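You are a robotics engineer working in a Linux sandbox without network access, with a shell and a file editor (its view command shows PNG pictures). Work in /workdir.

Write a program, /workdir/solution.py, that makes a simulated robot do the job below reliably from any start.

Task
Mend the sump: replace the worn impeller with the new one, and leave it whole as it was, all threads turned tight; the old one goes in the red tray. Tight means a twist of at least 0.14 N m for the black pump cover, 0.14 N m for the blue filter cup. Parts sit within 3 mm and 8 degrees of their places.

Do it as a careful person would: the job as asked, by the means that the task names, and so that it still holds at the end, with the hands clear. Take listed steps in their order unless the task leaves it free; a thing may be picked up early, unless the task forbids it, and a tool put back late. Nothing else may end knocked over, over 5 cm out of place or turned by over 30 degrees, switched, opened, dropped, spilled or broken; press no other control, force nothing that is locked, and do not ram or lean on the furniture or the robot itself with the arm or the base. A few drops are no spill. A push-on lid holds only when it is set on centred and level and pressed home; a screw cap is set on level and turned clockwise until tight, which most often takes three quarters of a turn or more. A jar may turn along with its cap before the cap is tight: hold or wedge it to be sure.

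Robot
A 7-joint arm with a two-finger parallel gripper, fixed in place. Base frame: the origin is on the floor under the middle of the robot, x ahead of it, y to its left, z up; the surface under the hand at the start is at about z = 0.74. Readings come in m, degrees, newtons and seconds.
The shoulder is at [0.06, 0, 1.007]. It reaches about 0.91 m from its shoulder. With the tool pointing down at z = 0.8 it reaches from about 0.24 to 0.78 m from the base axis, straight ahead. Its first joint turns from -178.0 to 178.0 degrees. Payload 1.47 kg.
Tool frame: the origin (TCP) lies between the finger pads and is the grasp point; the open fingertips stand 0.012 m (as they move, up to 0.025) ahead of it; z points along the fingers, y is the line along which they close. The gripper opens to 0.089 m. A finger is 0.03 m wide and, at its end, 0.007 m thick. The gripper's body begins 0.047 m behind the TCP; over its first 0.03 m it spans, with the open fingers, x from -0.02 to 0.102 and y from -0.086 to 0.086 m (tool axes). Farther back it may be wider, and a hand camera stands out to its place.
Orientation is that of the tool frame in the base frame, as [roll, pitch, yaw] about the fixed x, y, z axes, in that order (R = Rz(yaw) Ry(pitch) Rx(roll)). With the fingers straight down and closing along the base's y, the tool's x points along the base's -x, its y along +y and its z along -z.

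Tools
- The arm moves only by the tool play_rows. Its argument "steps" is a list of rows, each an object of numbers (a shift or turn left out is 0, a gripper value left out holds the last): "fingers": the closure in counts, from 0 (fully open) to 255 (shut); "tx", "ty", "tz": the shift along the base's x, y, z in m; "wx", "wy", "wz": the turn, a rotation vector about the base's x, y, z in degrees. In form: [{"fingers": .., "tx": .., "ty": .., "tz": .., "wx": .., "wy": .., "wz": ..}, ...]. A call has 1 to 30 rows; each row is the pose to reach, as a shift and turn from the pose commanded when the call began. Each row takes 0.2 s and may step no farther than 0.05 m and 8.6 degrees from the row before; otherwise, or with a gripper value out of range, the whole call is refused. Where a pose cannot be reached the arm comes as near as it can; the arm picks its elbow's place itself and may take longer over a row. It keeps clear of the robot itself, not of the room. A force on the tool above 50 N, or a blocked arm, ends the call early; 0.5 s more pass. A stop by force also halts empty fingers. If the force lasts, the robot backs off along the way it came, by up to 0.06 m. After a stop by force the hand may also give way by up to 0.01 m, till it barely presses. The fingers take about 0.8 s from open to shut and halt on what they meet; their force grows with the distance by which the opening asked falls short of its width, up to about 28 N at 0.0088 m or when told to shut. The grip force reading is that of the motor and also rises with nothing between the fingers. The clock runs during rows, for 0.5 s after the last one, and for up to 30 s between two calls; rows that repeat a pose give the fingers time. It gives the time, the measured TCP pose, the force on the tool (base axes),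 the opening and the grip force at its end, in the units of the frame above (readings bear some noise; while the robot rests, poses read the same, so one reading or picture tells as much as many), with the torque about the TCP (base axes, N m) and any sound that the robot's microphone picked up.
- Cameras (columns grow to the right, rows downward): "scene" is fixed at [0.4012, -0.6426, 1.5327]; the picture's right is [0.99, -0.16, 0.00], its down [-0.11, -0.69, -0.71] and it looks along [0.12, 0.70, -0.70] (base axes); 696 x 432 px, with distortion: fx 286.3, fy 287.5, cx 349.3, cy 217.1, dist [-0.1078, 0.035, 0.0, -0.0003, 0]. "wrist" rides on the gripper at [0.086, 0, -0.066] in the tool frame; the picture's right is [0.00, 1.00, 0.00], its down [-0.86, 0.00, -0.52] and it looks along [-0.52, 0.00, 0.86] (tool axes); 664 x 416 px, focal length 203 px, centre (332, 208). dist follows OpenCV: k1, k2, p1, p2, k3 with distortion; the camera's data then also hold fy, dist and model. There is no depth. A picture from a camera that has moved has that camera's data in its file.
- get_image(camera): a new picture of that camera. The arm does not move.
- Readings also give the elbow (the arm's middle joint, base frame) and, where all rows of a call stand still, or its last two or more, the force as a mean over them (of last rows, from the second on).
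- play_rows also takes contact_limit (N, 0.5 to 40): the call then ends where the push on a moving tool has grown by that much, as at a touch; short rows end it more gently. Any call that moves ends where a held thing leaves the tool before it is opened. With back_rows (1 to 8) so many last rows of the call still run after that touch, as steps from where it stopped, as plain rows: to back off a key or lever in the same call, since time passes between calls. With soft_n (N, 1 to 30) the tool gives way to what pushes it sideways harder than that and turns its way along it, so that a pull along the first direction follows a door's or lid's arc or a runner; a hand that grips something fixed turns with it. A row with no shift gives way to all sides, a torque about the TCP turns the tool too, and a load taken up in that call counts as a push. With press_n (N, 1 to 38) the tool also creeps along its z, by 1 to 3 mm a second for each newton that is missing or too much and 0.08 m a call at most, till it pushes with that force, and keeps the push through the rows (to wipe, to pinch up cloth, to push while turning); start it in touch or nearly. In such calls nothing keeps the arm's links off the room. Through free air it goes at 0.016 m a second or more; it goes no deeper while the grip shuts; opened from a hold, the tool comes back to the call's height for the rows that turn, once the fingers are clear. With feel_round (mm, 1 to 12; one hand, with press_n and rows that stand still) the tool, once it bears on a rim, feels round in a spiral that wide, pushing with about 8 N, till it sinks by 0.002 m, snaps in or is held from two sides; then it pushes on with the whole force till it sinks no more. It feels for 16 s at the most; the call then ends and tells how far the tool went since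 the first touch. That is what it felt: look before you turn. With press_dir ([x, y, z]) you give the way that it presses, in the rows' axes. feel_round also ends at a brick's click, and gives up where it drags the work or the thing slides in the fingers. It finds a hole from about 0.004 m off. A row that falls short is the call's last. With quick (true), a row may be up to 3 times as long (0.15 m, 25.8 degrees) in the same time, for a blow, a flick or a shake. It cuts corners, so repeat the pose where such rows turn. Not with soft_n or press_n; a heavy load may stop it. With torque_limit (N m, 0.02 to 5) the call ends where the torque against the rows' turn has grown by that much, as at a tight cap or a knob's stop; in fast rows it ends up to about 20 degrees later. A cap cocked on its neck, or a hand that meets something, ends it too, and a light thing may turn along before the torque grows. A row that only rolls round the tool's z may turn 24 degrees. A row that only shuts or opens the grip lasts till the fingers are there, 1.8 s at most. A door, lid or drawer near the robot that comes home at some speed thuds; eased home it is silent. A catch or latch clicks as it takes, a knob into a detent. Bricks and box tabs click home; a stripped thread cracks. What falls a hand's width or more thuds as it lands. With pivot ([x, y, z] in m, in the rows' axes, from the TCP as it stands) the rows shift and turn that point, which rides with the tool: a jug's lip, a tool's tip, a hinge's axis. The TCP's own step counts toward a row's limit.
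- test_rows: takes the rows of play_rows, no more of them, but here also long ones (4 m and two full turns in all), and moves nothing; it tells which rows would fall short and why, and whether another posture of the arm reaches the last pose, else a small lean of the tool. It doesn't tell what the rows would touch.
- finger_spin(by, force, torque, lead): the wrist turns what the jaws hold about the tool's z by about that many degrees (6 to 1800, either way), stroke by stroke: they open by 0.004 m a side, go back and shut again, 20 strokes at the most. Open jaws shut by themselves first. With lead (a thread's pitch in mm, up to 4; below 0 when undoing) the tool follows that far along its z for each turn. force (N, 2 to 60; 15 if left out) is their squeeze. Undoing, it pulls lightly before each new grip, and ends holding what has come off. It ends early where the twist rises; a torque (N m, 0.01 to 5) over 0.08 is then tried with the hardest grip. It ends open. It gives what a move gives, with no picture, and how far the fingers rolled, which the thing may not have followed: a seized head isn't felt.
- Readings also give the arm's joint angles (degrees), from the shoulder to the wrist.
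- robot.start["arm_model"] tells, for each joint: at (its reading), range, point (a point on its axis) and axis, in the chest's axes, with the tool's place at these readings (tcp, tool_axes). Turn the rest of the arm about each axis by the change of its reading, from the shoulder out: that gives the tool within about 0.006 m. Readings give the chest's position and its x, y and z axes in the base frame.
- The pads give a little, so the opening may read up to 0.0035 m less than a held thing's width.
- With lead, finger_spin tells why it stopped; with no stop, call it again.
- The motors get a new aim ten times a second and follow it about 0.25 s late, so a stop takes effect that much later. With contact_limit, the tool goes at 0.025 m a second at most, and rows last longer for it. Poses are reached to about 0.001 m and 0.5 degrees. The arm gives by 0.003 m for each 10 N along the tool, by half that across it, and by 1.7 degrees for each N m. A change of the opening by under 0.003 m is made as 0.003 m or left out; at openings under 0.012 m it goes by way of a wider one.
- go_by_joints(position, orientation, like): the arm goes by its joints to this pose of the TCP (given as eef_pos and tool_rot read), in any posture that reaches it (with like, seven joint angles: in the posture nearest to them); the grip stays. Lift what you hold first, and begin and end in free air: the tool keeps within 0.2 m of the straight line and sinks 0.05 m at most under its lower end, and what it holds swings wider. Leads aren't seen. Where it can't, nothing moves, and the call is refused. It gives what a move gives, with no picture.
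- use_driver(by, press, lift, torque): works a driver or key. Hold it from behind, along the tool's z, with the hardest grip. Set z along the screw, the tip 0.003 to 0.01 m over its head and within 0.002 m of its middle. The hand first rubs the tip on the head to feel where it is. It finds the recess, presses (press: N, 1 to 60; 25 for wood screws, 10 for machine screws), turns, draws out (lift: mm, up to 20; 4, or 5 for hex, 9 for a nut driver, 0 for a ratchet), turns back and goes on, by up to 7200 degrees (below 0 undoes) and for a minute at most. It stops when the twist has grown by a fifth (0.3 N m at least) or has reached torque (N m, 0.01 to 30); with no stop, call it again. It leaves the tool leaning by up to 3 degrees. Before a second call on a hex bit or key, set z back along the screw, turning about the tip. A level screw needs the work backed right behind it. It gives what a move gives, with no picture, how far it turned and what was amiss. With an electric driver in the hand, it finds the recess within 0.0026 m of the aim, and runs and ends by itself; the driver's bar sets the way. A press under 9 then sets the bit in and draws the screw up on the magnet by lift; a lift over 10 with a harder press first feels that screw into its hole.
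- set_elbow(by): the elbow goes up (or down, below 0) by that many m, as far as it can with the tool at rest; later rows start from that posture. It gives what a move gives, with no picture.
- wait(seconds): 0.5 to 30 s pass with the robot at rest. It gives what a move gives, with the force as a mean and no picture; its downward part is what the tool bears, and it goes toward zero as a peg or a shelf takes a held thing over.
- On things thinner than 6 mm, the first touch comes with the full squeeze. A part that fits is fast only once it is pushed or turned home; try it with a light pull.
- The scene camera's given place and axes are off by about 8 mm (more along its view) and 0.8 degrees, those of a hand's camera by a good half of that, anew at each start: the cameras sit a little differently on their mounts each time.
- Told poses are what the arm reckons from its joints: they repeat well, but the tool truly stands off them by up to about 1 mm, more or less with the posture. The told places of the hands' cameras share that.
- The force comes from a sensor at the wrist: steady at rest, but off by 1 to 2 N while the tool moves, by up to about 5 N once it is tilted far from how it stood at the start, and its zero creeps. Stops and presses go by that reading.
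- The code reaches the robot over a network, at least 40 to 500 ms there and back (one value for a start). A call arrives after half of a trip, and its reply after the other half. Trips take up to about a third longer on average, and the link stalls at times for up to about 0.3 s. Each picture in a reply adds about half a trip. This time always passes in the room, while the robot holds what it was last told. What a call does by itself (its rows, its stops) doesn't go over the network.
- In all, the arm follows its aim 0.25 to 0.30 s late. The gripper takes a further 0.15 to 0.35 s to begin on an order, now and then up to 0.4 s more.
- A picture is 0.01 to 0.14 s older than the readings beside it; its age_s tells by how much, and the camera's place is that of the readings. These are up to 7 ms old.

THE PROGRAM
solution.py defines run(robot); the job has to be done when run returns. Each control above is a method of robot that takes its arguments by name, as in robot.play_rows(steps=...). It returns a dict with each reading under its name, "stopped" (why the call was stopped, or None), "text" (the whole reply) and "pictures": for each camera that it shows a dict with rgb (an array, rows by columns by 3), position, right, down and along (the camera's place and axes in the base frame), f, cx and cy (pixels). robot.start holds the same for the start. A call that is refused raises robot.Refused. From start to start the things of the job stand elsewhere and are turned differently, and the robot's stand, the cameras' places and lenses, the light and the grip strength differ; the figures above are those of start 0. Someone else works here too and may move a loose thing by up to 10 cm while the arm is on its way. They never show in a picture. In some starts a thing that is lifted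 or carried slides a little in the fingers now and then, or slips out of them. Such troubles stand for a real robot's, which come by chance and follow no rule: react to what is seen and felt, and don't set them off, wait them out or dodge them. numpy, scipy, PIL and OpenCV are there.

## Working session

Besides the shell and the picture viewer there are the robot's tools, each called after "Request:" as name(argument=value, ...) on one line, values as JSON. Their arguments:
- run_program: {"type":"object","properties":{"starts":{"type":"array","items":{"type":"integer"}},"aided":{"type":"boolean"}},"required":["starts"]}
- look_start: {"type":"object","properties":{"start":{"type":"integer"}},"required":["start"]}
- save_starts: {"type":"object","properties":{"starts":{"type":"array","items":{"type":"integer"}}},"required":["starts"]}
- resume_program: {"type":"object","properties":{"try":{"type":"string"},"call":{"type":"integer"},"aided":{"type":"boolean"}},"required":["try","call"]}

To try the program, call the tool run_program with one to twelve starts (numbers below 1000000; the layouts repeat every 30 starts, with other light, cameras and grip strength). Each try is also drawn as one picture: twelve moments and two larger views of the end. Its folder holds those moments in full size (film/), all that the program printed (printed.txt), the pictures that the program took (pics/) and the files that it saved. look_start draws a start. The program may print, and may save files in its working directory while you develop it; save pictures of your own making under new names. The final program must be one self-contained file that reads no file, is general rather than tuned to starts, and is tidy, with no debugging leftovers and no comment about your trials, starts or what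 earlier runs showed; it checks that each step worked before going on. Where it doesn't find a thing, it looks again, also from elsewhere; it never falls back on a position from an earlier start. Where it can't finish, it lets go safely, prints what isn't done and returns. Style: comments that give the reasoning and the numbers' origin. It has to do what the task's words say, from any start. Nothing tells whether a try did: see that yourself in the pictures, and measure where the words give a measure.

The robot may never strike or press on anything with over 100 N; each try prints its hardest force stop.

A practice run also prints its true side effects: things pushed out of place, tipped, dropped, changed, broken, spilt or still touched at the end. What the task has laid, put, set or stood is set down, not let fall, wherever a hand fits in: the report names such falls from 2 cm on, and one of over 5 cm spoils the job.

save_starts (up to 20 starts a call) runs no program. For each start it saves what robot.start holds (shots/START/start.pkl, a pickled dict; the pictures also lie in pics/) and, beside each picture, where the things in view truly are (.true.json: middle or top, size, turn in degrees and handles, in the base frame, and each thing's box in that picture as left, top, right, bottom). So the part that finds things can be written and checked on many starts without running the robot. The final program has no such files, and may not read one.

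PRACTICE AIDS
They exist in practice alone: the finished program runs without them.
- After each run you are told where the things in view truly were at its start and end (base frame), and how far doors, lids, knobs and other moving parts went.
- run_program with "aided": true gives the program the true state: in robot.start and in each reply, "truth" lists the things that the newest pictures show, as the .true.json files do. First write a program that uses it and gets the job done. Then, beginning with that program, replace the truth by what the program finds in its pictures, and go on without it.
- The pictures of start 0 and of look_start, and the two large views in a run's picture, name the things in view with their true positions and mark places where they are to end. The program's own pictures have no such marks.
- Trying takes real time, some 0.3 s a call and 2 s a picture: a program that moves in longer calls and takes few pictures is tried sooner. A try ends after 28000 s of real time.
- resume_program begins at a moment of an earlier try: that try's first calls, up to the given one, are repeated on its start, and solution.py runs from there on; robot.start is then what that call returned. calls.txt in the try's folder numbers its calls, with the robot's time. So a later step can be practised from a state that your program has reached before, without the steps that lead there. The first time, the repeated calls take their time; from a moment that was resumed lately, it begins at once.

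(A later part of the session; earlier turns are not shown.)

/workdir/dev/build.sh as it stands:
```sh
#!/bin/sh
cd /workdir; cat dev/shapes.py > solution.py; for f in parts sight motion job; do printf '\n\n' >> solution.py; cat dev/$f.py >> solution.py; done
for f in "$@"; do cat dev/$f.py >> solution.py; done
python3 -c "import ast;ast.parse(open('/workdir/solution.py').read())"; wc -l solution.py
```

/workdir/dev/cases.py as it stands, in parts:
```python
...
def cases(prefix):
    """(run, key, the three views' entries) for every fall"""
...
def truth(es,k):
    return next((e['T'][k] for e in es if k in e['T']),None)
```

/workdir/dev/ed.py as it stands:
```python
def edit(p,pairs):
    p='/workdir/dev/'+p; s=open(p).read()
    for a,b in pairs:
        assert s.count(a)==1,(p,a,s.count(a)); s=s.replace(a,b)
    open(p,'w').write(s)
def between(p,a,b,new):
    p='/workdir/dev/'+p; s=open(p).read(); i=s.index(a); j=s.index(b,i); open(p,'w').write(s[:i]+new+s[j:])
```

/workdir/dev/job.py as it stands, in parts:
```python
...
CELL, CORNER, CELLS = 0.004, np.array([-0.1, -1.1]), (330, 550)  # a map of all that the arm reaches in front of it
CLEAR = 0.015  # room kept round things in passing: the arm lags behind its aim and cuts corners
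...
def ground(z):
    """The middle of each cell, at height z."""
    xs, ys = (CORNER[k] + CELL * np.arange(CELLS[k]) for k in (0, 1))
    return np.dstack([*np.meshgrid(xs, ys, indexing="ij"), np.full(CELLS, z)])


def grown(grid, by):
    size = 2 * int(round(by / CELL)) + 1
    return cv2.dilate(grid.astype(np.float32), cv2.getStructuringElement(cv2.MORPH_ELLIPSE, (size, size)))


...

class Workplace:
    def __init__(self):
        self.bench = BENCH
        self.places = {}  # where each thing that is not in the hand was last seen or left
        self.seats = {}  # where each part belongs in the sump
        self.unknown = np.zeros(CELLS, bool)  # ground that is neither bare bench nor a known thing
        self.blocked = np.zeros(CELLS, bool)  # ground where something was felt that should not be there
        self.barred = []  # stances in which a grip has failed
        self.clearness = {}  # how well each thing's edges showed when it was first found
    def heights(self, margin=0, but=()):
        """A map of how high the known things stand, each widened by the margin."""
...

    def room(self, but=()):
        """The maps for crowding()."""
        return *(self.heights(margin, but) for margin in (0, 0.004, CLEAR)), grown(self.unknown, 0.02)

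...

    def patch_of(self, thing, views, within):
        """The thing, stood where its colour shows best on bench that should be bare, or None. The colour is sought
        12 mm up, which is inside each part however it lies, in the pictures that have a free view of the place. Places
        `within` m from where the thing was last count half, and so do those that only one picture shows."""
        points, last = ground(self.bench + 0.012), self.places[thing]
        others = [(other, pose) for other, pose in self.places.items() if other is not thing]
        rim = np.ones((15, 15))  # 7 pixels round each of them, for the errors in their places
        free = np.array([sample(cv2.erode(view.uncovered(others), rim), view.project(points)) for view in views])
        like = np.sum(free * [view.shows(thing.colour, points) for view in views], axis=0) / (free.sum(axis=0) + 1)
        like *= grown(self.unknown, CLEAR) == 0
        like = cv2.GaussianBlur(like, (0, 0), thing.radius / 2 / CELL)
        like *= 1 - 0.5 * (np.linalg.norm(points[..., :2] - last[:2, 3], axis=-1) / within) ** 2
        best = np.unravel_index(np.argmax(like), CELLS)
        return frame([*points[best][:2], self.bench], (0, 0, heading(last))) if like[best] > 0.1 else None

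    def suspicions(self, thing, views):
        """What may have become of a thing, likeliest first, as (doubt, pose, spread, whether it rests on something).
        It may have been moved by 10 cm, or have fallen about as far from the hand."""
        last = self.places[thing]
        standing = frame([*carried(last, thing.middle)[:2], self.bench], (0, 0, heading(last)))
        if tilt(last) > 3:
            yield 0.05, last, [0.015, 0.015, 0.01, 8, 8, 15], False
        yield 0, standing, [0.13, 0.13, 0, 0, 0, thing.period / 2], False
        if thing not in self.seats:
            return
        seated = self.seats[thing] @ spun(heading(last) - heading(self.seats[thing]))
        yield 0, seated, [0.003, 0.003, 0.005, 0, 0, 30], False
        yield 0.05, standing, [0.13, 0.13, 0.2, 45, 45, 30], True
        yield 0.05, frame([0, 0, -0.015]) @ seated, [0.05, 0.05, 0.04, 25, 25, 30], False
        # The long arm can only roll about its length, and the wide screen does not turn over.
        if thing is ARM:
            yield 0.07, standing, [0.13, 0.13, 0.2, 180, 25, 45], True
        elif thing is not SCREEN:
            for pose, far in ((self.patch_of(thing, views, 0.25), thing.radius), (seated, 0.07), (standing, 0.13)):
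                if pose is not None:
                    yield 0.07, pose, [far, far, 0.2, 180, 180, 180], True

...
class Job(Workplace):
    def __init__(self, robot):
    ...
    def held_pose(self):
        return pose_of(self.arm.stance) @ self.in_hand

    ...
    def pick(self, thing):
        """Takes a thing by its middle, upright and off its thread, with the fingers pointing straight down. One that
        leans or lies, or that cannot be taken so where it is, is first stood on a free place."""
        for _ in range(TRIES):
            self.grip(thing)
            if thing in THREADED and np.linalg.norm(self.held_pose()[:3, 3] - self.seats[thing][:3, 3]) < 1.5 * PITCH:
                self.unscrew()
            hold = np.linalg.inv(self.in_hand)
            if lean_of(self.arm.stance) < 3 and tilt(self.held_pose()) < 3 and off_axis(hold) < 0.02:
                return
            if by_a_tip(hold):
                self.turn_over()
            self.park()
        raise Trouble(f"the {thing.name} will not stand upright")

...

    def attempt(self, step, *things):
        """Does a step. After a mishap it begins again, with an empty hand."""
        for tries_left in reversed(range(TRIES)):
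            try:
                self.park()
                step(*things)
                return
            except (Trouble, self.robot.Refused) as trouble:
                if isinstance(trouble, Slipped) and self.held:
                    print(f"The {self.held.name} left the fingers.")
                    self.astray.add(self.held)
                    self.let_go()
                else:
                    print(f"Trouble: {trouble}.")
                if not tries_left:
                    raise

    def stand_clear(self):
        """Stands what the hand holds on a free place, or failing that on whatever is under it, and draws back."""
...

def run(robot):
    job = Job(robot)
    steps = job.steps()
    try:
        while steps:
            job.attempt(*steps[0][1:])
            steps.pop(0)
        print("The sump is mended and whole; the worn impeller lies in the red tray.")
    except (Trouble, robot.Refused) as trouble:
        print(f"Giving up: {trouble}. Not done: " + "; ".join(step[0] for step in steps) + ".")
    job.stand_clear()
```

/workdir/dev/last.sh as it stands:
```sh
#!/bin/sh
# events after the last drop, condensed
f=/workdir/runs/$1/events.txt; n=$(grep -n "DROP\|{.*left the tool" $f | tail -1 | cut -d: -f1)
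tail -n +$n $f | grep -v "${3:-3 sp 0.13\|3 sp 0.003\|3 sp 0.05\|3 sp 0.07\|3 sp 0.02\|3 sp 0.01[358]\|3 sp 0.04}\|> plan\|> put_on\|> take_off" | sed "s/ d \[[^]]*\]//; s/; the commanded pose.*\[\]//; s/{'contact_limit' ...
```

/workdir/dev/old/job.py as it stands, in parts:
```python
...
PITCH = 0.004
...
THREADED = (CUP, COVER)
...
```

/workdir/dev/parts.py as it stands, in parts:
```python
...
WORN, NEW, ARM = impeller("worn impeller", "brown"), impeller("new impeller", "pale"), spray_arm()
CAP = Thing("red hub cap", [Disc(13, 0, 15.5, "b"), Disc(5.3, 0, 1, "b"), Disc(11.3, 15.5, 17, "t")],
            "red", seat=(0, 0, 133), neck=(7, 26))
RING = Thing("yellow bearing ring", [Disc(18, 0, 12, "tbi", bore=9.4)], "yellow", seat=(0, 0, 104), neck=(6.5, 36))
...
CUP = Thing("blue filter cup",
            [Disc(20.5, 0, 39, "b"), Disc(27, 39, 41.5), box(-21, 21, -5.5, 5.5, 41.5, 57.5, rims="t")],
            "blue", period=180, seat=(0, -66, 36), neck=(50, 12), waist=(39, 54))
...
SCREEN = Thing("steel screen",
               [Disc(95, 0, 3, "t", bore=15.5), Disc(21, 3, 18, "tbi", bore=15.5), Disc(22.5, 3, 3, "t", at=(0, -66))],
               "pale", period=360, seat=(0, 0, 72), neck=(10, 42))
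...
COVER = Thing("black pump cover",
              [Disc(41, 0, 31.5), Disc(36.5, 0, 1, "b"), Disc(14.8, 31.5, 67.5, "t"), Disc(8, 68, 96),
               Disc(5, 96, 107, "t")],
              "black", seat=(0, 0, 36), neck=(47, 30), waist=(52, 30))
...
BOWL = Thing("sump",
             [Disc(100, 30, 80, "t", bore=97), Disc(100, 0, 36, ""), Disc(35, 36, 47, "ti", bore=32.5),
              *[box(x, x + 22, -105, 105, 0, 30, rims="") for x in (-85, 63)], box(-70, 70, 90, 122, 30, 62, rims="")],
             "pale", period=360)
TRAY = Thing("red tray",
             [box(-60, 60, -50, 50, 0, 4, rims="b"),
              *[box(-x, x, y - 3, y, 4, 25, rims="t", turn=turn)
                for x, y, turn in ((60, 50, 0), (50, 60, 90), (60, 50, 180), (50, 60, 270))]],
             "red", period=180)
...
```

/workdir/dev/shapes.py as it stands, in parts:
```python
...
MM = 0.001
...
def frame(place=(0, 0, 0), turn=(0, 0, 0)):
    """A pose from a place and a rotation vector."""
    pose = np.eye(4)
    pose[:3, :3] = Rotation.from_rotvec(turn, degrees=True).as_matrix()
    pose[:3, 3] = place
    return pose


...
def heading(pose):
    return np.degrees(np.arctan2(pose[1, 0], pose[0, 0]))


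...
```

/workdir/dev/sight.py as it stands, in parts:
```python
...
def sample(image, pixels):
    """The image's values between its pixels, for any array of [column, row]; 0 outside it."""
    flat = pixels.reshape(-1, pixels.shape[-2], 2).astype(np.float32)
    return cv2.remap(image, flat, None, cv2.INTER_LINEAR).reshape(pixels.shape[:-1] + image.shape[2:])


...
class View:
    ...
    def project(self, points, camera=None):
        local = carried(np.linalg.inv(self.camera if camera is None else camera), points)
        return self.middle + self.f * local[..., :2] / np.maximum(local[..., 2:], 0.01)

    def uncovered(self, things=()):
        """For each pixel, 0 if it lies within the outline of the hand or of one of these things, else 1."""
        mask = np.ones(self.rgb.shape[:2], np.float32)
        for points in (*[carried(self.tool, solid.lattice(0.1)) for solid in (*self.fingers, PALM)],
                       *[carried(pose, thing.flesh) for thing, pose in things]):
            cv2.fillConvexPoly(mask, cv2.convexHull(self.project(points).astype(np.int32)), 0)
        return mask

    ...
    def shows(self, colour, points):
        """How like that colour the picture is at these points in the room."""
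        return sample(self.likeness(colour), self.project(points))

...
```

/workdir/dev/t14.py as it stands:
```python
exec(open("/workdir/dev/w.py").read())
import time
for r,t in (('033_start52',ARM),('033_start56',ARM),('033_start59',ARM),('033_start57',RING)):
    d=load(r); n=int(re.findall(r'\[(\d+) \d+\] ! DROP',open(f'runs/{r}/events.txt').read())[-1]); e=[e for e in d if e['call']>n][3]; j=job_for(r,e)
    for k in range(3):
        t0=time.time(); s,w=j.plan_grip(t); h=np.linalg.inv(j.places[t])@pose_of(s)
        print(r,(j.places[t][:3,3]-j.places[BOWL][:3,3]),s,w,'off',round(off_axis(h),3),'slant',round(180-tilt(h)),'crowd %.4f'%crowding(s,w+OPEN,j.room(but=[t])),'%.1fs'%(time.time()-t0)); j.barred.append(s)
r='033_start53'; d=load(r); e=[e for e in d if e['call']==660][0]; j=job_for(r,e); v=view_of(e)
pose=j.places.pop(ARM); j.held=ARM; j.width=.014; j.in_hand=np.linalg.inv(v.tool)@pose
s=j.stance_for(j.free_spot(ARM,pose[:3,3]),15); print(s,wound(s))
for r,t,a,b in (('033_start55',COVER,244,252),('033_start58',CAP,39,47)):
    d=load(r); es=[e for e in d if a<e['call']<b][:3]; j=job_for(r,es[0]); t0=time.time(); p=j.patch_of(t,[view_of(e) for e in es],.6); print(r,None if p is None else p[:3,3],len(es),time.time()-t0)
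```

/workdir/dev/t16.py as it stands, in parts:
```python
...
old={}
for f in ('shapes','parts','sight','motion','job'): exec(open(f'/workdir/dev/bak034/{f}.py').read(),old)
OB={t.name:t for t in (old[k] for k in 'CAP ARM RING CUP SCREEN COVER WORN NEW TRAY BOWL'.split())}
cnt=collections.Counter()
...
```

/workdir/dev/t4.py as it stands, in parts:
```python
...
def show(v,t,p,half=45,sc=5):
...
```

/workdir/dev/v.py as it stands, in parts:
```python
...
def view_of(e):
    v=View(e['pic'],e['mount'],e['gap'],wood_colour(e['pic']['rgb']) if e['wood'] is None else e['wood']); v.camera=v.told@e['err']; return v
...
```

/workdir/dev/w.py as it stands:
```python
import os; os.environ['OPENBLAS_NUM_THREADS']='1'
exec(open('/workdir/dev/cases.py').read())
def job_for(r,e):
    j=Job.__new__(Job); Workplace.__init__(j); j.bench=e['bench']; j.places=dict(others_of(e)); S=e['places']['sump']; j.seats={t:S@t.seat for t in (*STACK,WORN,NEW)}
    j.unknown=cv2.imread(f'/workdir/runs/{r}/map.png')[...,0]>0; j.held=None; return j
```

```bash
cd /workdir; python3 - <<'E'
exec(open('/workdir/dev/ed.py').read())
between('job.py','    def patch_of','    def suspicions','''    def patch_of(self, thing, views, within):
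        """The thing, stood where its colour shows best on bench that should be bare, or None. The colour is sought
        12 mm up, which is inside each part however it lies, and not within 4 cm of another thing of that colour.
        Places `within` m from where the thing was last count half, as do those that only one picture can show."""
        points, last = ground(self.bench + 0.012), self.places[thing]
        others = [(other, pose) for other, pose in self.places.items() if other is not thing]
        free = np.array([sample(view.uncovered(others), view.project(points)) for view in views])
        like = np.sum(free * [view.shows(thing.colour, points) for view in views], axis=0) / (free.sum(axis=0) + 1)
        alike = self.heights(0.04, but=[thing, *(other for other, _ in others if other.colour != thing.colour)])
        like *= (alike < self.bench + MM) & (grown(self.unknown, CLEAR) == 0)
        like = cv2.GaussianBlur(like, (0, 0), thing.radius / 2 / CELL)
        like *= 1 - 0.5 * (np.linalg.norm(points[..., :2] - last[:2, 3], axis=-1) / within) ** 2
        best = np.unravel_index(np.argmax(like), CELLS)
        return frame([*points[best][:2], self.bench], (0, 0, heading(last))) if like[best] > 0.08 else None

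''')
edit('job.py',[
('''    def attempt(self, step, *things):
''','''    def detour(self):
        """Steps that may get a stalled job going again. A cap that has fallen under the spray arm can hardly be seen
        or reached, so the arm comes off for it."""
        if CAP in self.astray - self.redone and np.allclose(self.places.get(ARM, 0), self.seats[ARM], atol=0.005):
            self.redone.add(CAP)
            return [("taking off the grey spray arm to get at the hub cap", self.take_off, ARM),
                    ("taking the hub cap out", self.take_off, CAP), ("fitting the grey spray arm", self.put_on, ARM)]
        return []

    def attempt(self, step, *things):
'''),
])
between('job.py','def run(robot):','    job.stand_clear()','''def run(robot):
    job = Job(robot)
    steps = job.steps()
    while steps:
        try:
            job.attempt(*steps[0][1:])
            steps.pop(0)
        except (Trouble, robot.Refused) as trouble:
            detour = job.detour()
            if not detour:
                print(f"Giving up: {trouble}. Not done: " + "; ".join(step[0] for step in steps) + ".")
                break
            steps = detour + steps
    else:
        print("The sump is mended and whole; the worn impeller lies in the red tray.")
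''')
edit('job.py',[('np.allclose(self.places.get(ARM, 0), self.seats[ARM], atol=0.005):','self.seated(ARM):'),
('''            if thing in THREADED and np.linalg.norm(self.held_pose()[:3, 3] - self.seats[thing][:3, 3]) < 1.5 * PITCH:
''','''            if thing in THREADED and self.seated(thing, self.held_pose()):
'''),
('self.seated(ARM):','self.seated(ARM, self.places[ARM]):'),
('''    def room(self, but=()):
''','''    def seated(self, thing, pose):
        """Whether a part in this pose is on its seat, or on its thread."""
        return np.linalg.norm(pose[:3, 3] - self.seats[thing][:3, 3]) < 1.5 * PITCH

    def room(self, but=()):
''')])
E
python3 dev/t14.py | tail -2
cat > dev/t17.py <<'E'
# patch_of on all recorded falls: how near the truth
exec(open("/workdir/dev/w.py").read())
old={}
for f in ('shapes','parts','sight','motion','job'): exec(open(f'/workdir/dev/bak034/{f}.py').read(),old)
OB={t.name:t for t in (old[k] for k in 'CAP ARM RING CUP SCREEN COVER WORN NEW TRAY BOWL'.split())}
res=[]
for pre in ('029','031','033'):
  for r,k,es in cases(pre):
    t=PART[k]; T=truth(es,k)
    if T is None or t in (ARM,SCREEN) or T['centre'][2]>.79 or t.name not in es[0]['places']: continue
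    j=job_for(r,es[0]); c=np.array(T['centre'][:2])
    if np.linalg.norm(c-j.places[BOWL][:2,3])<.1: continue
    o=old['Job'].__new__(old['Job']); old['Workplace'].__init__(o); o.bench=j.bench; o.unknown=j.unknown; o.places={OB[q.name]:p for q,p in j.places.items()}
    vs=[view_of(e) for e in es]; f=lambda p: -1 if p is None else round(np.linalg.norm(p[:2,3]-c)*1e3)
    res.append((k,round(np.linalg.norm(c-j.places[t][:2,3])*1e3),round(np.linalg.norm(c-j.places[BOWL][:2,3])*1e3),f(o.patch_of(OB[t.name],vs,.25)),f(j.patch_of(t,vs,.25))))
print(len(res),[x for x in res if not(0<=x[3]<20 and 0<=x[4]<20)])
E
python3 dev/t17.py
```

```text
033_start55 [ 0.3   -0.644  0.74 ] 3 0.20133543014526367
033_start58 None 3 0.18249106407165527
43 [('cover', 145, 237, 44, 44), ('cup', 51, 301, 20, 20), ('cover', 312, 439, -1, -1), ('cup', 127, 198, 22, 23), ('cup', 131, 218, 17, 20), ('cup', 159, 267, 21, 17), ('cover', 326, 442, -1, -1), ('cover', 109, 249, 24, 21), ('cover', 93, 231, 54, 51)]
```

```bash
cd /workdir; sh dev/build.sh; awk 'length>120' solution.py; sh dev/build.sh harness drops; cat dev/sum.sh
```

```text
1597 solution.py
1665 solution.py
#!/bin/sh
# short digest of a batch: dev/sum.sh 025
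for d in /workdir/runs/$1_*; do echo "== $(basename $d)"; grep -h " ! \|left the tool\|out of reach\|blocked\|thud\|crack" $d/events.txt | cut -c1-170 | head -${2:-8}; done
```

Request:
run_program(starts=[52,53,55,56,57,58,59,42,43,44,45,46], aided=true)

```text
start 52: the program ran to its end; ended at 3961 s after 1557 calls; force stops 0; side effects: none; picture: runs/035_start52/film.png
truly, at the start (base frame, m): new impeller middle [0.525, -0.487, 0.752], turned -107.0 degrees; steel screen middle [0.65, -0.31, 0.821], turned -90.0 degrees; yellow bearing ring middle [0.65, -0.31, 0.85], turned -90.0 degrees; grey spray arm middle [0.65, -0.31, 0.864], turned -90.0 degrees; black pump cover middle [0.65, -0.31, 0.83], turned -90.0 degrees; blue filter cup middle [0.584, -0.31, 0.805], turned -90.0 degrees; red hub cap middle [0.65, -0.31, 0.882], turned -90.0 degrees; sump tray top [0.76, -0.01, 0.744], turned -90.0 degrees
truly, at the end (base frame, m): 
The red hub cap left the fingers.
Trouble: the fingers met something on their way to the red hub cap.
Trouble: the fingers met something on their way to the red hub cap.
Trouble: the fingers met something on their way to the red hub cap.
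Trouble: the red hub cap has moved.
Trouble: the fingers met something on their way to the red hub cap.
The grey spray arm left the fingers.
The yellow bearing ring left the fingers.
The blue filter cup left the fingers.
The steel screen left the fingers.
The black pump cover left the fingers.
The black pump cover left the fingers.
The black pump cover is tight: 0.29 N m after 362 degrees.
The blue filter cup left the fingers.
The blue filter cup is tight: 0.46 N m after 360 degrees.
The yellow bearing ring left the fingers.
The grey spray arm left the fingers.
Trouble: the grey spray arm will not stand upright.
Trouble: the grey spray arm will not stand upright.
Trouble: the grey spray arm will not stand upright.
Trouble: the grey spray arm will not stand upright.
Trouble: the grey spray arm will not stand upright.
Giving up: the grey spray arm will not stand upright. Not done: fitting the grey spray arm; fitting the red hub cap and pressing it home; making sure that the worn impeller is still in the tray.

start 53: the program ran to its end; ended at 1438 s after 658 calls; force stops 0; side effects: none; picture: runs/035_start53/film.png
truly, at the start (base frame, m): new impeller middle [0.485, -0.537, 0.752], turned 166.0 degrees; steel screen middle [0.65, -0.36, 0.821], turned -90.0 degrees; grey spray arm middle [0.65, -0.36, 0.864], turned -90.0 degrees; black pump cover middle [0.65, -0.36, 0.83], turned -90.0 degrees; blue filter cup middle [0.584, -0.36, 0.805], turned -90.0 degrees; red hub cap middle [0.65, -0.36, 0.882], turned -90.0 degrees; sump tray top [0.76, -0.06, 0.744], turned -90.0 degrees
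truly, at the end (base frame, m): steel screen middle [0.65, -0.36, 0.821], turned -90.0 degrees; yellow bearing ring middle [0.629, -0.258, 0.746], turned 135.0 degrees; grey spray arm middle [0.339, -0.359, 0.748], turned -90.0 degrees; black pump cover middle [0.65, -0.36, 0.83], turned 109.0 degrees; blue filter cup middle [0.584, -0.36, 0.805], turned -87.0 degrees; red hub cap middle [0.429, -0.309, 0.748], turned -90.0 degrees; worn impeller middle [0.761, -0.059, 0.756], turned -5.0 degrees; sump tray top [0.76, -0.06, 0.744], turned -90.0 degrees; red tray middle [0.76, -0.06, 0.752], turned -90.0 degrees
The yellow bearing ring left the fingers.
The blue filter cup left the fingers.
The black pump cover left the fingers.
The new impeller left the fingers.
The black pump cover left the fingers.
The black pump cover is tight: 0.29 N m after 360 degrees.
The blue filter cup left the fingers.
The blue filter cup is tight: 0.26 N m after 355 degrees.
The yellow bearing ring left the fingers.
Trouble: the fingers did not get the yellow bearing ring.
Trouble: the fingers met something on their way to the yellow bearing ring.
Trouble: the yellow bearing ring has moved.
Trouble: the yellow bearing ring has moved.
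Trouble: the fingers met something on their way to the yellow bearing ring.
Giving up: the fingers met something on their way to the yellow bearing ring. Not done: fitting the yellow bearing ring; fitting the grey spray arm; fitting the red hub cap and pressing it home; making sure that the worn impeller is still in the tray.

start 55: the program ran to its end; ended at 2286 s after 1179 calls; force stops 0; side effects: none; picture: runs/035_start55/film.png
truly, at the start (base frame, m): new impeller middle [0.499, -0.407, 0.752], turned -35.0 degrees; steel screen middle [0.65, -0.26, 0.821], turned -90.0 degrees; yellow bearing ring middle [0.65, -0.26, 0.85], turned -90.0 degrees; grey spray arm middle [0.65, -0.26, 0.864], turned -90.0 degrees; black pump cover middle [0.65, -0.26, 0.83], turned -90.0 degrees; blue filter cup middle [0.584, -0.26, 0.805], turned -90.0 degrees; red hub cap middle [0.65, -0.26, 0.882], turned -90.0 degrees; sump tray top [0.76, 0.04, 0.744], turned -90.0 degrees
truly, at the end (base frame, m): steel screen middle [0.65, -0.261, 0.821], turned -91.0 degrees; yellow bearing ring middle [0.65, -0.26, 0.85], turned -31.0 degrees; grey spray arm middle [0.339, -0.259, 0.748], turned -90.0 degrees; black pump cover middle [0.65, -0.26, 0.83], turned -75.0 degrees; blue filter cup middle [0.584, -0.26, 0.805], turned 87.0 degrees; red hub cap middle [0.372, -0.239, 0.748], turned -95.0 degrees; worn impeller middle [0.76, 0.04, 0.756], turned -56.0 degrees; sump tray top [0.76, 0.04, 0.744], turned -90.0 degrees
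The blue filter cup left the fingers.
The steel screen left the fingers.
The black pump cover left the fingers.
The worn impeller left the fingers.
The black pump cover left the fingers.
The black pump cover is tight: 0.26 N m after 356 degrees.
The steel screen left the fingers.
Trouble: the steel screen has moved.
The blue filter cup left the fingers.
The blue filter cup is tight: 0.47 N m after 361 degrees.
The yellow bearing ring left the fingers.
Trouble: the fingers met something on their way to the grey spray arm.
Trouble: the grey spray arm will not stand upright.
Trouble: the grey spray arm will not stand upright.
Trouble: the grey spray arm will not stand upright.
Trouble: the grey spray arm will not stand upright.
Trouble: the grey spray arm will not stand upright.
Giving up: the grey spray arm will not stand upright. Not done: fitting the grey spray arm; fitting the red hub cap and pressing it home; making sure that the worn impeller is still in the tray.

start 56: the program ran to its end; ended at 1622 s after 761 calls; force stops 0; side effects: none; picture: runs/035_start56/film.png
truly, at the start (base frame, m): new impeller middle [0.548, -0.364, 0.752], turned -91.0 degrees; steel screen middle [0.65, -0.21, 0.821], turned -90.0 degrees; yellow bearing ring middle [0.65, -0.21, 0.85], turned -90.0 degrees; grey spray arm middle [0.65, -0.21, 0.864], turned -90.0 degrees; black pump cover middle [0.65, -0.21, 0.83], turned -90.0 degrees; blue filter cup middle [0.584, -0.21, 0.805], turned -90.0 degrees; red hub cap middle [0.65, -0.21, 0.882], turned -90.0 degrees; sump tray top [0.76, 0.09, 0.744], turned -90.0 degrees
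truly, at the end (base frame, m): steel screen middle [0.65, -0.21, 0.821], turned -90.0 degrees; yellow bearing ring middle [0.65, -0.21, 0.85], turned 90.0 degrees; grey spray arm middle [0.65, -0.21, 0.864], turned -90.0 degrees; black pump cover middle [0.65, -0.21, 0.83], turned -84.0 degrees; blue filter cup middle [0.584, -0.21, 0.805], turned -92.0 degrees; red hub cap middle [0.65, -0.21, 0.882], turned -66.0 degrees; worn impeller middle [0.76, 0.09, 0.756], turned 7.0 degrees; sump tray top [0.76, 0.09, 0.744], turned -90.0 degrees; red tray middle [0.76, 0.09, 0.752], turned -90.0 degrees
The red hub cap left the fingers.
The grey spray arm left the fingers.
The yellow bearing ring left the fingers.
The blue filter cup left the fingers.
The steel screen left the fingers.
The black pump cover left the fingers.
The worn impeller left the fingers.
The new impeller left the fingers.
The black pump cover left the fingers.
The black pump cover is tight: 0.26 N m after 356 degrees.
The blue filter cup left the fingers.
The blue filter cup is tight: 0.26 N m after 358 degrees.
The yellow bearing ring left the fingers.
The red hub cap left the fingers.
The sump is mended and whole; the worn impeller lies in the red tray.

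start 57: the program ran to its end; ended at 1835 s after 775 calls; force stops 0; side effects: none; picture: runs/035_start57/film.png
truly, at the start (base frame, m): new impeller middle [0.496, -0.268, 0.752], turned -174.0 degrees; steel screen middle [0.65, -0.26, 0.821], turned -90.0 degrees; yellow bearing ring middle [0.65, -0.26, 0.85], turned -90.0 degrees; grey spray arm middle [0.65, -0.26, 0.864], turned -90.0 degrees; black pump cover middle [0.65, -0.26, 0.83], turned -90.0 degrees; blue filter cup middle [0.584, -0.26, 0.805], turned -90.0 degrees; red hub cap middle [0.65, -0.26, 0.882], turned -90.0 degrees; sump tray top [0.76, 0.04, 0.744], turned -90.0 degrees
truly, at the end (base frame, m): steel screen middle [0.65, -0.261, 0.821], turned -90.0 degrees; grey spray arm middle [0.65, -0.26, 0.864], turned -91.0 degrees; black pump cover middle [0.65, -0.26, 0.83], turned -1.0 degrees; blue filter cup middle [0.584, -0.26, 0.805], turned 91.0 degrees; red hub cap middle [0.65, -0.26, 0.882], turned -97.0 degrees; worn impeller middle [0.76, 0.04, 0.756], turned 4.0 degrees; sump tray top [0.76, 0.04, 0.744], turned -90.0 degrees; red tray middle [0.76, 0.04, 0.752], turned -90.0 degrees
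The black pump cover left the fingers.
The black pump cover left the fingers.
The black pump cover left the fingers.
The new impeller left the fingers.
Trouble: the new impeller has moved.
The black pump cover left the fingers.
The black pump cover left the fingers.
The black pump cover is tight: 0.26 N m after 354 degrees.
The steel screen left the fingers.
The steel screen left the fingers.
The blue filter cup left the fingers.
The blue filter cup is tight: 0.26 N m after 354 degrees.
The yellow bearing ring left the fingers.
The sump is mended and whole; the worn impeller lies in the red tray.

start 58: the program ran to its end; ended at 1725 s after 773 calls; force stops 0; side effects: none; picture: runs/035_start58/film.png
truly, at the start (base frame, m): new impeller middle [0.467, -0.412, 0.752], turned 179.0 degrees; steel screen middle [0.65, -0.26, 0.821], turned -90.0 degrees; yellow bearing ring middle [0.65, -0.26, 0.85], turned -90.0 degrees; grey spray arm middle [0.65, -0.26, 0.864], turned -90.0 degrees; black pump cover middle [0.65, -0.26, 0.83], turned -90.0 degrees; blue filter cup middle [0.584, -0.26, 0.805], turned -90.0 degrees; red hub cap middle [0.65, -0.26, 0.882], turned -90.0 degrees; sump tray top [0.76, 0.04, 0.744], turned -90.0 degrees
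truly, at the end (base frame, m): steel screen middle [0.65, -0.261, 0.821], turned -90.0 degrees; yellow bearing ring middle [0.651, -0.26, 0.85], turned -71.0 degrees; grey spray arm middle [0.65, -0.261, 0.864], turned -90.0 degrees; black pump cover middle [0.65, -0.26, 0.83], turned -66.0 degrees; blue filter cup middle [0.584, -0.26, 0.805], turned 87.0 degrees; red hub cap middle [0.65, -0.26, 0.882], turned -32.0 degrees; worn impeller middle [0.76, 0.04, 0.756], turned 3.0 degrees; sump tray top [0.76, 0.04, 0.744], turned -90.0 degrees; red tray middle [0.76, 0.04, 0.752], turned -90.0 degrees
The grey spray arm left the fingers.
The steel screen left the fingers.
The black pump cover left the fingers.
The new impeller left the fingers.
The black pump cover left the fingers.
The black pump cover is tight: 0.36 N m after 362 degrees.
The steel screen left the fingers.
The blue filter cup left the fingers.
The blue filter cup is tight: 0.30 N m after 360 degrees.
The yellow bearing ring left the fingers.
The grey spray arm left the fingers.
The red hub cap left the fingers.
The sump is mended and whole; the worn impeller lies in the red tray.

start 59: the program ran to its end; ended at 3054 s after 1071 calls; force stops 0; side effects: none; picture: runs/035_start59/film.png
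truly, at the start (base frame, m): new impeller middle [0.547, -0.399, 0.752], turned 177.0 degrees; steel screen middle [0.65, -0.26, 0.821], turned -90.0 degrees; yellow bearing ring middle [0.65, -0.26, 0.85], turned -90.0 degrees; grey spray arm middle [0.65, -0.26, 0.864], turned -90.0 degrees; black pump cover middle [0.65, -0.26, 0.83], turned -90.0 degrees; blue filter cup middle [0.584, -0.26, 0.805], turned -90.0 degrees; red hub cap middle [0.65, -0.26, 0.882], turned -90.0 degrees; sump tray top [0.76, 0.04, 0.744], turned -90.0 degrees
truly, at the end (base frame, m): steel screen middle [0.65, -0.26, 0.821], turned -90.0 degrees; yellow bearing ring middle [0.649, -0.26, 0.85], turned -83.0 degrees; grey spray arm middle [0.43, -0.201, 0.748], turned -90.0 degrees; black pump cover middle [0.65, -0.26, 0.83], turned -51.0 degrees; blue filter cup middle [0.584, -0.26, 0.805], turned -86.0 degrees; red hub cap middle [0.751, -0.049, 0.748], turned -36.0 degrees; worn impeller middle [0.76, 0.041, 0.756], turned 4.0 degrees; sump tray top [0.76, 0.04, 0.744], turned -90.0 degrees; sump leaflet middle [0.895, -0.509, 0.873], turned -89.0 degrees; red tray middle [0.76, 0.04, 0.752], turned -90.0 degrees
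The blue filter cup left the fingers.
The steel screen left the fingers.
The black pump cover left the fingers.
The worn impeller left the fingers.
Trouble: the worn impeller is not to be found.
Trouble: the worn impeller is not to be found.
The new impeller left the fingers.
The black pump cover left the fingers.
The black pump cover is tight: 0.26 N m after 355 degrees.
The blue filter cup left the fingers.
The blue filter cup is tight: 0.26 N m after 354 degrees.
The grey spray arm left the fingers.
The red hub cap left the fingers.
Trouble: the red hub cap is not to be found.
Trouble: the red hub cap is not to be found.
Trouble: the red hub cap is not to be found.
Trouble: the red hub cap is not to be found.
Trouble: the red hub cap is not to be found.
Trouble: the red hub cap is not to be found.
Trouble: the red hub cap is not to be found.
Trouble: the red hub cap is not to be found.
Trouble: the red hub cap is not to be found.
Trouble: the red hub cap is not to be found.
Trouble: the red hub cap is not to be found.
Giving up: the red hub cap is not to be found. Not done: taking the hub cap out; fitting the grey spray arm; fitting the red hub cap and pressing it home; making sure that the worn impeller is still in the tray.

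start 42: the program ran to its end; ended at 1458 s after 717 calls; force stops 0; side effects: none; picture: runs/035_start42/film.png
truly, at the start (base frame, m): new impeller middle [0.571, -0.378, 0.752], turned 53.0 degrees; steel screen middle [0.65, -0.16, 0.821], turned -90.0 degrees; grey spray arm middle [0.65, -0.16, 0.864], turned -90.0 degrees; black pump cover middle [0.65, -0.16, 0.83], turned -90.0 degrees; blue filter cup middle [0.584, -0.16, 0.805], turned -90.0 degrees; red hub cap middle [0.65, -0.16, 0.882], turned -90.0 degrees; sump tray top [0.76, 0.14, 0.744], turned -90.0 degrees
truly, at the end (base frame, m): steel screen middle [0.65, -0.16, 0.821], turned -90.0 degrees; grey spray arm middle [0.65, -0.16, 0.864], turned -90.0 degrees; black pump cover middle [0.65, -0.16, 0.83], turned 130.0 degrees; blue filter cup middle [0.584, -0.16, 0.805], turned -89.0 degrees; red hub cap middle [0.65, -0.16, 0.882], turned -90.0 degrees; worn impeller middle [0.76, 0.139, 0.756], turned 11.0 degrees; sump tray top [0.76, 0.14, 0.744], turned -90.0 degrees; red tray middle [0.76, 0.14, 0.752], turned -90.0 degrees
The yellow bearing ring left the fingers.
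The blue filter cup left the fingers.
The steel screen left the fingers.
The black pump cover left the fingers.
The black pump cover left the fingers.
The black pump cover is tight: 0.26 N m after 356 degrees.
The blue filter cup left the fingers.
The blue filter cup is tight: 0.26 N m after 356 degrees.
The yellow bearing ring left the fingers.
The red hub cap left the fingers.
The sump is mended and whole; the worn impeller lies in the red tray.

start 43: the program ran to its end; ended at 1443 s after 600 calls; force stops 0; side effects: none; picture: runs/035_start43/film.png
truly, at the start (base frame, m): new impeller middle [0.482, -0.33, 0.752], turned -144.0 degrees; steel screen middle [0.65, -0.26, 0.821], turned -90.0 degrees; yellow bearing ring middle [0.65, -0.26, 0.85], turned -90.0 degrees; grey spray arm middle [0.65, -0.26, 0.864], turned -90.0 degrees; black pump cover middle [0.65, -0.26, 0.83], turned -90.0 degrees; blue filter cup middle [0.584, -0.26, 0.805], turned -90.0 degrees; red hub cap middle [0.65, -0.26, 0.882], turned -90.0 degrees; sump tray top [0.76, 0.04, 0.744], turned -90.0 degrees
truly, at the end (base frame, m): steel screen middle [0.65, -0.261, 0.821], turned -90.0 degrees; yellow bearing ring middle [0.65, -0.26, 0.85], turned -87.0 degrees; grey spray arm middle [0.65, -0.261, 0.864], turned -90.0 degrees; black pump cover middle [0.65, -0.26, 0.83], turned -100.0 degrees; blue filter cup middle [0.584, -0.26, 0.805], turned -93.0 degrees; red hub cap middle [0.65, -0.26, 0.882], turned -101.0 degrees; worn impeller middle [0.761, 0.04, 0.756], turned 3.0 degrees; sump tray top [0.76, 0.04, 0.744], turned -90.0 degrees; red tray middle [0.76, 0.04, 0.752], turned -90.0 degrees
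The worn impeller left the fingers.
The new impeller left the fingers.
The black pump cover left the fingers.
The black pump cover left the fingers.
The black pump cover is tight: 0.40 N m after 362 degrees.
The blue filter cup left the fingers.
The blue filter cup is tight: 0.35 N m after 361 degrees.
The yellow bearing ring left the fingers.
The grey spray arm left the fingers.
The red hub cap left the fingers.
The sump is mended and whole; the worn impeller lies in the red tray.

start 44: the program ran to its end; ended at 1867 s after 825 calls; force stops 0; side effects: none; picture: runs/035_start44/film.png
truly, at the start (base frame, m): new impeller middle [0.443, -0.148, 0.752], turned -46.0 degrees; steel screen middle [0.65, -0.21, 0.821], turned -90.0 degrees; yellow bearing ring middle [0.65, -0.21, 0.85], turned -90.0 degrees; grey spray arm middle [0.65, -0.21, 0.864], turned -90.0 degrees; black pump cover middle [0.65, -0.21, 0.83], turned -90.0 degrees; blue filter cup middle [0.584, -0.21, 0.805], turned -90.0 degrees; red hub cap middle [0.65, -0.21, 0.882], turned -90.0 degrees; sump tray top [0.76, 0.09, 0.744], turned -90.0 degrees
truly, at the end (base frame, m): steel screen middle [0.65, -0.209, 0.821], turned -89.0 degrees; grey spray arm middle [0.65, -0.211, 0.864], turned -90.0 degrees; black pump cover middle [0.65, -0.21, 0.83], turned -94.0 degrees; blue filter cup middle [0.584, -0.21, 0.805], turned 86.0 degrees; red hub cap middle [0.65, -0.21, 0.882], turned -16.0 degrees; worn impeller middle [0.76, 0.09, 0.756], turned 7.0 degrees; sump tray top [0.76, 0.09, 0.744], turned -90.0 degrees; red tray middle [0.76, 0.09, 0.752], turned -90.0 degrees
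The grey spray arm left the fingers.
The yellow bearing ring left the fingers.
The steel screen left the fingers.
The black pump cover left the fingers.
The worn impeller left the fingers.
The new impeller left the fingers.
The black pump cover is tight: 0.30 N m after 362 degrees.
The blue filter cup left the fingers.
The blue filter cup is tight: 0.44 N m after 361 degrees.
Trouble: the blue filter cup stands 8 degrees askew.
The blue filter cup is tight: 0.35 N m after 360 degrees.
The yellow bearing ring left the fingers.
The grey spray arm left the fingers.
The red hub cap left the fingers.
The sump is mended and whole; the worn impeller lies in the red tray.

start 45: the program ran to its end; ended at 1153 s after 507 calls; force stops 0; side effects: none; picture: runs/035_start45/film.png
truly, at the start (base frame, m): new impeller middle [0.4, -0.283, 0.752], turned -55.0 degrees; steel screen middle [0.65, -0.26, 0.821], turned -90.0 degrees; yellow bearing ring middle [0.65, -0.26, 0.85], turned -90.0 degrees; grey spray arm middle [0.65, -0.26, 0.864], turned -90.0 degrees; black pump cover middle [0.65, -0.26, 0.83], turned -90.0 degrees; blue filter cup middle [0.584, -0.26, 0.805], turned -90.0 degrees; red hub cap middle [0.65, -0.26, 0.882], turned -90.0 degrees; sump tray top [0.76, 0.04, 0.744], turned -90.0 degrees
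truly, at the end (base frame, m): steel screen middle [0.339, -0.531, 0.749], turned -90.0 degrees; yellow bearing ring middle [0.602, -0.038, 0.746], turned -90.0 degrees; grey spray arm middle [0.41, -0.031, 0.748], turned -90.0 degrees; black pump cover middle [0.65, -0.26, 0.83], turned -89.0 degrees; blue filter cup middle [0.432, -0.398, 0.769], turned -102.0 degrees; red hub cap middle [0.5, -0.091, 0.748], turned -91.0 degrees; worn impeller middle [0.759, 0.04, 0.756], turned 4.0 degrees; sump tray top [0.76, 0.04, 0.744], turned -90.0 degrees
The red hub cap left the fingers.
The grey spray arm left the fingers.
The yellow bearing ring left the fingers.
The blue filter cup left the fingers.
The steel screen left the fingers.
The black pump cover left the fingers.
The black pump cover is tight: 0.26 N m after 355 degrees.
The steel screen left the fingers.
The steel screen left the fingers.
Trouble: nothing bears the steel screen.
Trouble: nothing bears the steel screen.
Trouble: nothing bears the steel screen.
Trouble: nothing bears the steel screen.
Giving up: nothing bears the steel screen. Not done: fitting the steel screen; fitting the blue filter cup; fitting the yellow bearing ring; fitting the grey spray arm; fitting the red hub cap and pressing it home; making sure that the worn impeller is still in the tray.

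start 46: the program ran to its end; ended at 943 s after 345 calls; force stops 0; side effects: none; picture: runs/035_start46/film.png
truly, at the start (base frame, m): new impeller middle [0.446, -0.429, 0.752], turned 65.0 degrees; steel screen middle [0.65, -0.36, 0.821], turned -90.0 degrees; yellow bearing ring middle [0.65, -0.36, 0.85], turned -90.0 degrees; grey spray arm middle [0.65, -0.36, 0.864], turned -90.0 degrees; black pump cover middle [0.65, -0.36, 0.83], turned -90.0 degrees; blue filter cup middle [0.584, -0.36, 0.805], turned -90.0 degrees; red hub cap middle [0.65, -0.36, 0.882], turned -90.0 degrees; sump tray top [0.76, -0.06, 0.744], turned -90.0 degrees
truly, at the end (base frame, m): new impeller middle [0.65, -0.36, 0.791], turned 90.0 degrees; steel screen middle [0.46, -0.031, 0.749], turned -93.0 degrees; yellow bearing ring middle [0.599, -0.14, 0.746], turned -75.0 degrees; grey spray arm middle [0.339, -0.36, 0.748], turned -90.0 degrees; black pump cover middle [0.641, -0.339, 0.814], turned 150.0 degrees; blue filter cup middle [0.48, -0.21, 0.769], turned -90.0 degrees; red hub cap middle [0.429, -0.31, 0.748], turned -90.0 degrees; worn impeller middle [0.761, -0.06, 0.756], turned -5.0 degrees; sump tray top [0.76, -0.06, 0.744], turned -90.0 degrees; red tray middle [0.76, -0.06, 0.752], turned -90.0 degrees
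The black pump cover left the fingers.
Trouble: the black pump cover is not to be found.
Trouble: the black pump cover is not to be found.
Trouble: the black pump cover is not to be found.
Trouble: the black pump cover is not to be found.
Trouble: the black pump cover is not to be found.
Giving up: the black pump cover is not to be found. Not done: fitting the black pump cover; fitting the steel screen; fitting the blue filter cup; fitting the yellow bearing ring; fitting the grey spray arm; fitting the red hub cap and pressing it home; making sure that the worn impeller is still in the tray.
```

```bash
cd /workdir; grep -c DROP runs/035_*/events.txt | awk -F: '{s+=$2} END {print s}'; for s in 52 55; do echo == $s; grep "plan_grip \[" runs/035_start$s/events.txt | tail -3; done; echo == 45; sh dev/last.sh 035_start45 26; echo == 46; sh dev/last.sh 035_start46 8
```

```text
91
== 52
[1496 3810] < plan_grip [  0.4186   0.0013   0.767  -90.8694  -0.2584  -5.4465   0.047 ] 
[1517 3872] < plan_grip [  0.4203   0.0009   0.7657 -90.3749  -0.1858   0.3094   0.047 ] 
[1537 3918] < plan_grip [  0.4183   0.0008   0.7676 -90.2562  -0.1235  -6.6027   0.047 ] 
== 55
[1131 2211] < plan_grip [  0.3399  -0.1796   0.7662 -90.3556   0.       0.       0.029 ] 
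[1147 2235] < plan_grip [  0.34    -0.1789   0.7662 -90.458    0.       0.       0.029 ] 
[1163 2259] < plan_grip [  0.341   -0.1797   0.7662 -90.369    0.       0.       0.029 ] 
== 45
[462 1034] ! DROP steel screen fall 0.067 [-0.072 -0.063 0.158]
[462 1034] ! put_on forced
[470 1047] loc screen 3 sp 0.012 q 0.86 [0.5356, -0.3745, 0.7949] yaw -79.5 tilt 29.4 err [-0.4, 1.5, -0.1] y -79.0 t 30
[470 1047] loc screen 3 sp 0.012 q 0.55 [0.5411, -0.3694, 0.7815] yaw -79.7 tilt 150.0 err [5.1, 6.6, -13.5] y -79.0 t 30
[477 1082] loc screen 3 sp 0.012 q 0.83 [0.5361, -0.3745, 0.7948] yaw -79.3 tilt 29.5 err [0.1, 1.5, -0.2] y -79.0 t 30
[477 1082] loc screen 3 sp 0.012 q 0.65 [0.5369, -0.3743, 0.7948] yaw 102.1 tilt 156.7 err [0.9, 1.7, -0.2] y -79.0 t 30
[477 1082] < plan_grip [ 0.5287 -0.3818 0.813 -83.0637 20.6188 -21.0662 0.042 ] 
[479 1098] loc screen 1 sp 0.006 q 0.83 [0.5359, -0.375, 0.7948] yaw -78.8 tilt 29.5 err [-0.1, 1.0, -0.2] y -79.0 t 30
[483 1107] loc screen 1 sp 0.008 q 0.79 [0.5362, -0.3749, 0.7946] yaw -78.7 tilt 29.5 err [0.2, 1.1, -0.4] y -79.0 t 30
[486 1114] loc screen 1 sp 0.01 q 0.84 [0.3404, -0.5285, 0.7741] yaw -90.4 tilt 8.0 err [1.4, 0.5, 0.1] y -91.0 t 8
[487 1118] ! put_on nothing bears the steel screen
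[490 1121] loc screen 1 sp 0.01 q 0.86 [0.3398, -0.5302, 0.7739] yaw -90.1 tilt 7.3 err [0.8, 0.8, -0.1] y -90.0 t 7
[494 1128] loc screen 1 sp 0.01 q 0.85 [0.3403, -0.5307, 0.7738] yaw -90.2 tilt 7.2 err [1.3, 1.3, -0.2] y -90.0 t 7
[498 1135] loc screen 1 sp 0.01 q 0.86 [0.3403, -0.5297, 0.7742] yaw -90.2 tilt 7.0 err [1.3, 1.3, 0.2] y -90.0 t 7
[502 1142] loc screen 1 sp 0.01 q 0.85 [0.3396, -0.5298, 0.7739] yaw -90.3 tilt 6.8 err [1.6, 1.2, -0.1] y -90.0 t 7
[504 1147] row 2: touch [0.3398, -0.5315, 0.7702] [0.6, 1.3, -0.1]
== 46
[237 439] ! DROP black pump cover fall 0.015 [-0.002 0.059 0.095]
[237 439] ! put_on forced
[245 451] loc cover 3 sp 0.012 q 0.20 [0.6044, -0.381, 0.7738] yaw -82.0 tilt 112.5 err [-36.6, -42.0, -40.2] y 150.0 t 97
[245 451] loc cover 3 sp 0.012 q 0.10 [0.5419, -0.4107, 0.8017] yaw -80.3 tilt 69.2 err [-99.1, -71.7, -12.3] y 150.0 t 97
[259 509] loc cover 3 sp 0.012 q 0.14 [0.6507, -0.3609, 0.831] yaw -90.0 tilt 0.5 err [9.7, -21.9, 17.0] y 150.0 t 97
[259 509] loc cover 3 sp 0.012 q 0.19 [0.6503, -0.3606, 0.7548] yaw -90.0 tilt 180.0 err [9.3, -21.6, -59.2] y 150.0 t 97
[259 509] ! put_on the black pump cover is not to be found
[267 550] loc cover 3 sp 0.012 q 0.17 [0.6593, -0.3583, 0.7925] yaw -92.6 tilt 0.9 err [18.3, -19.3, -21.5] y 150.0 t 97
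```

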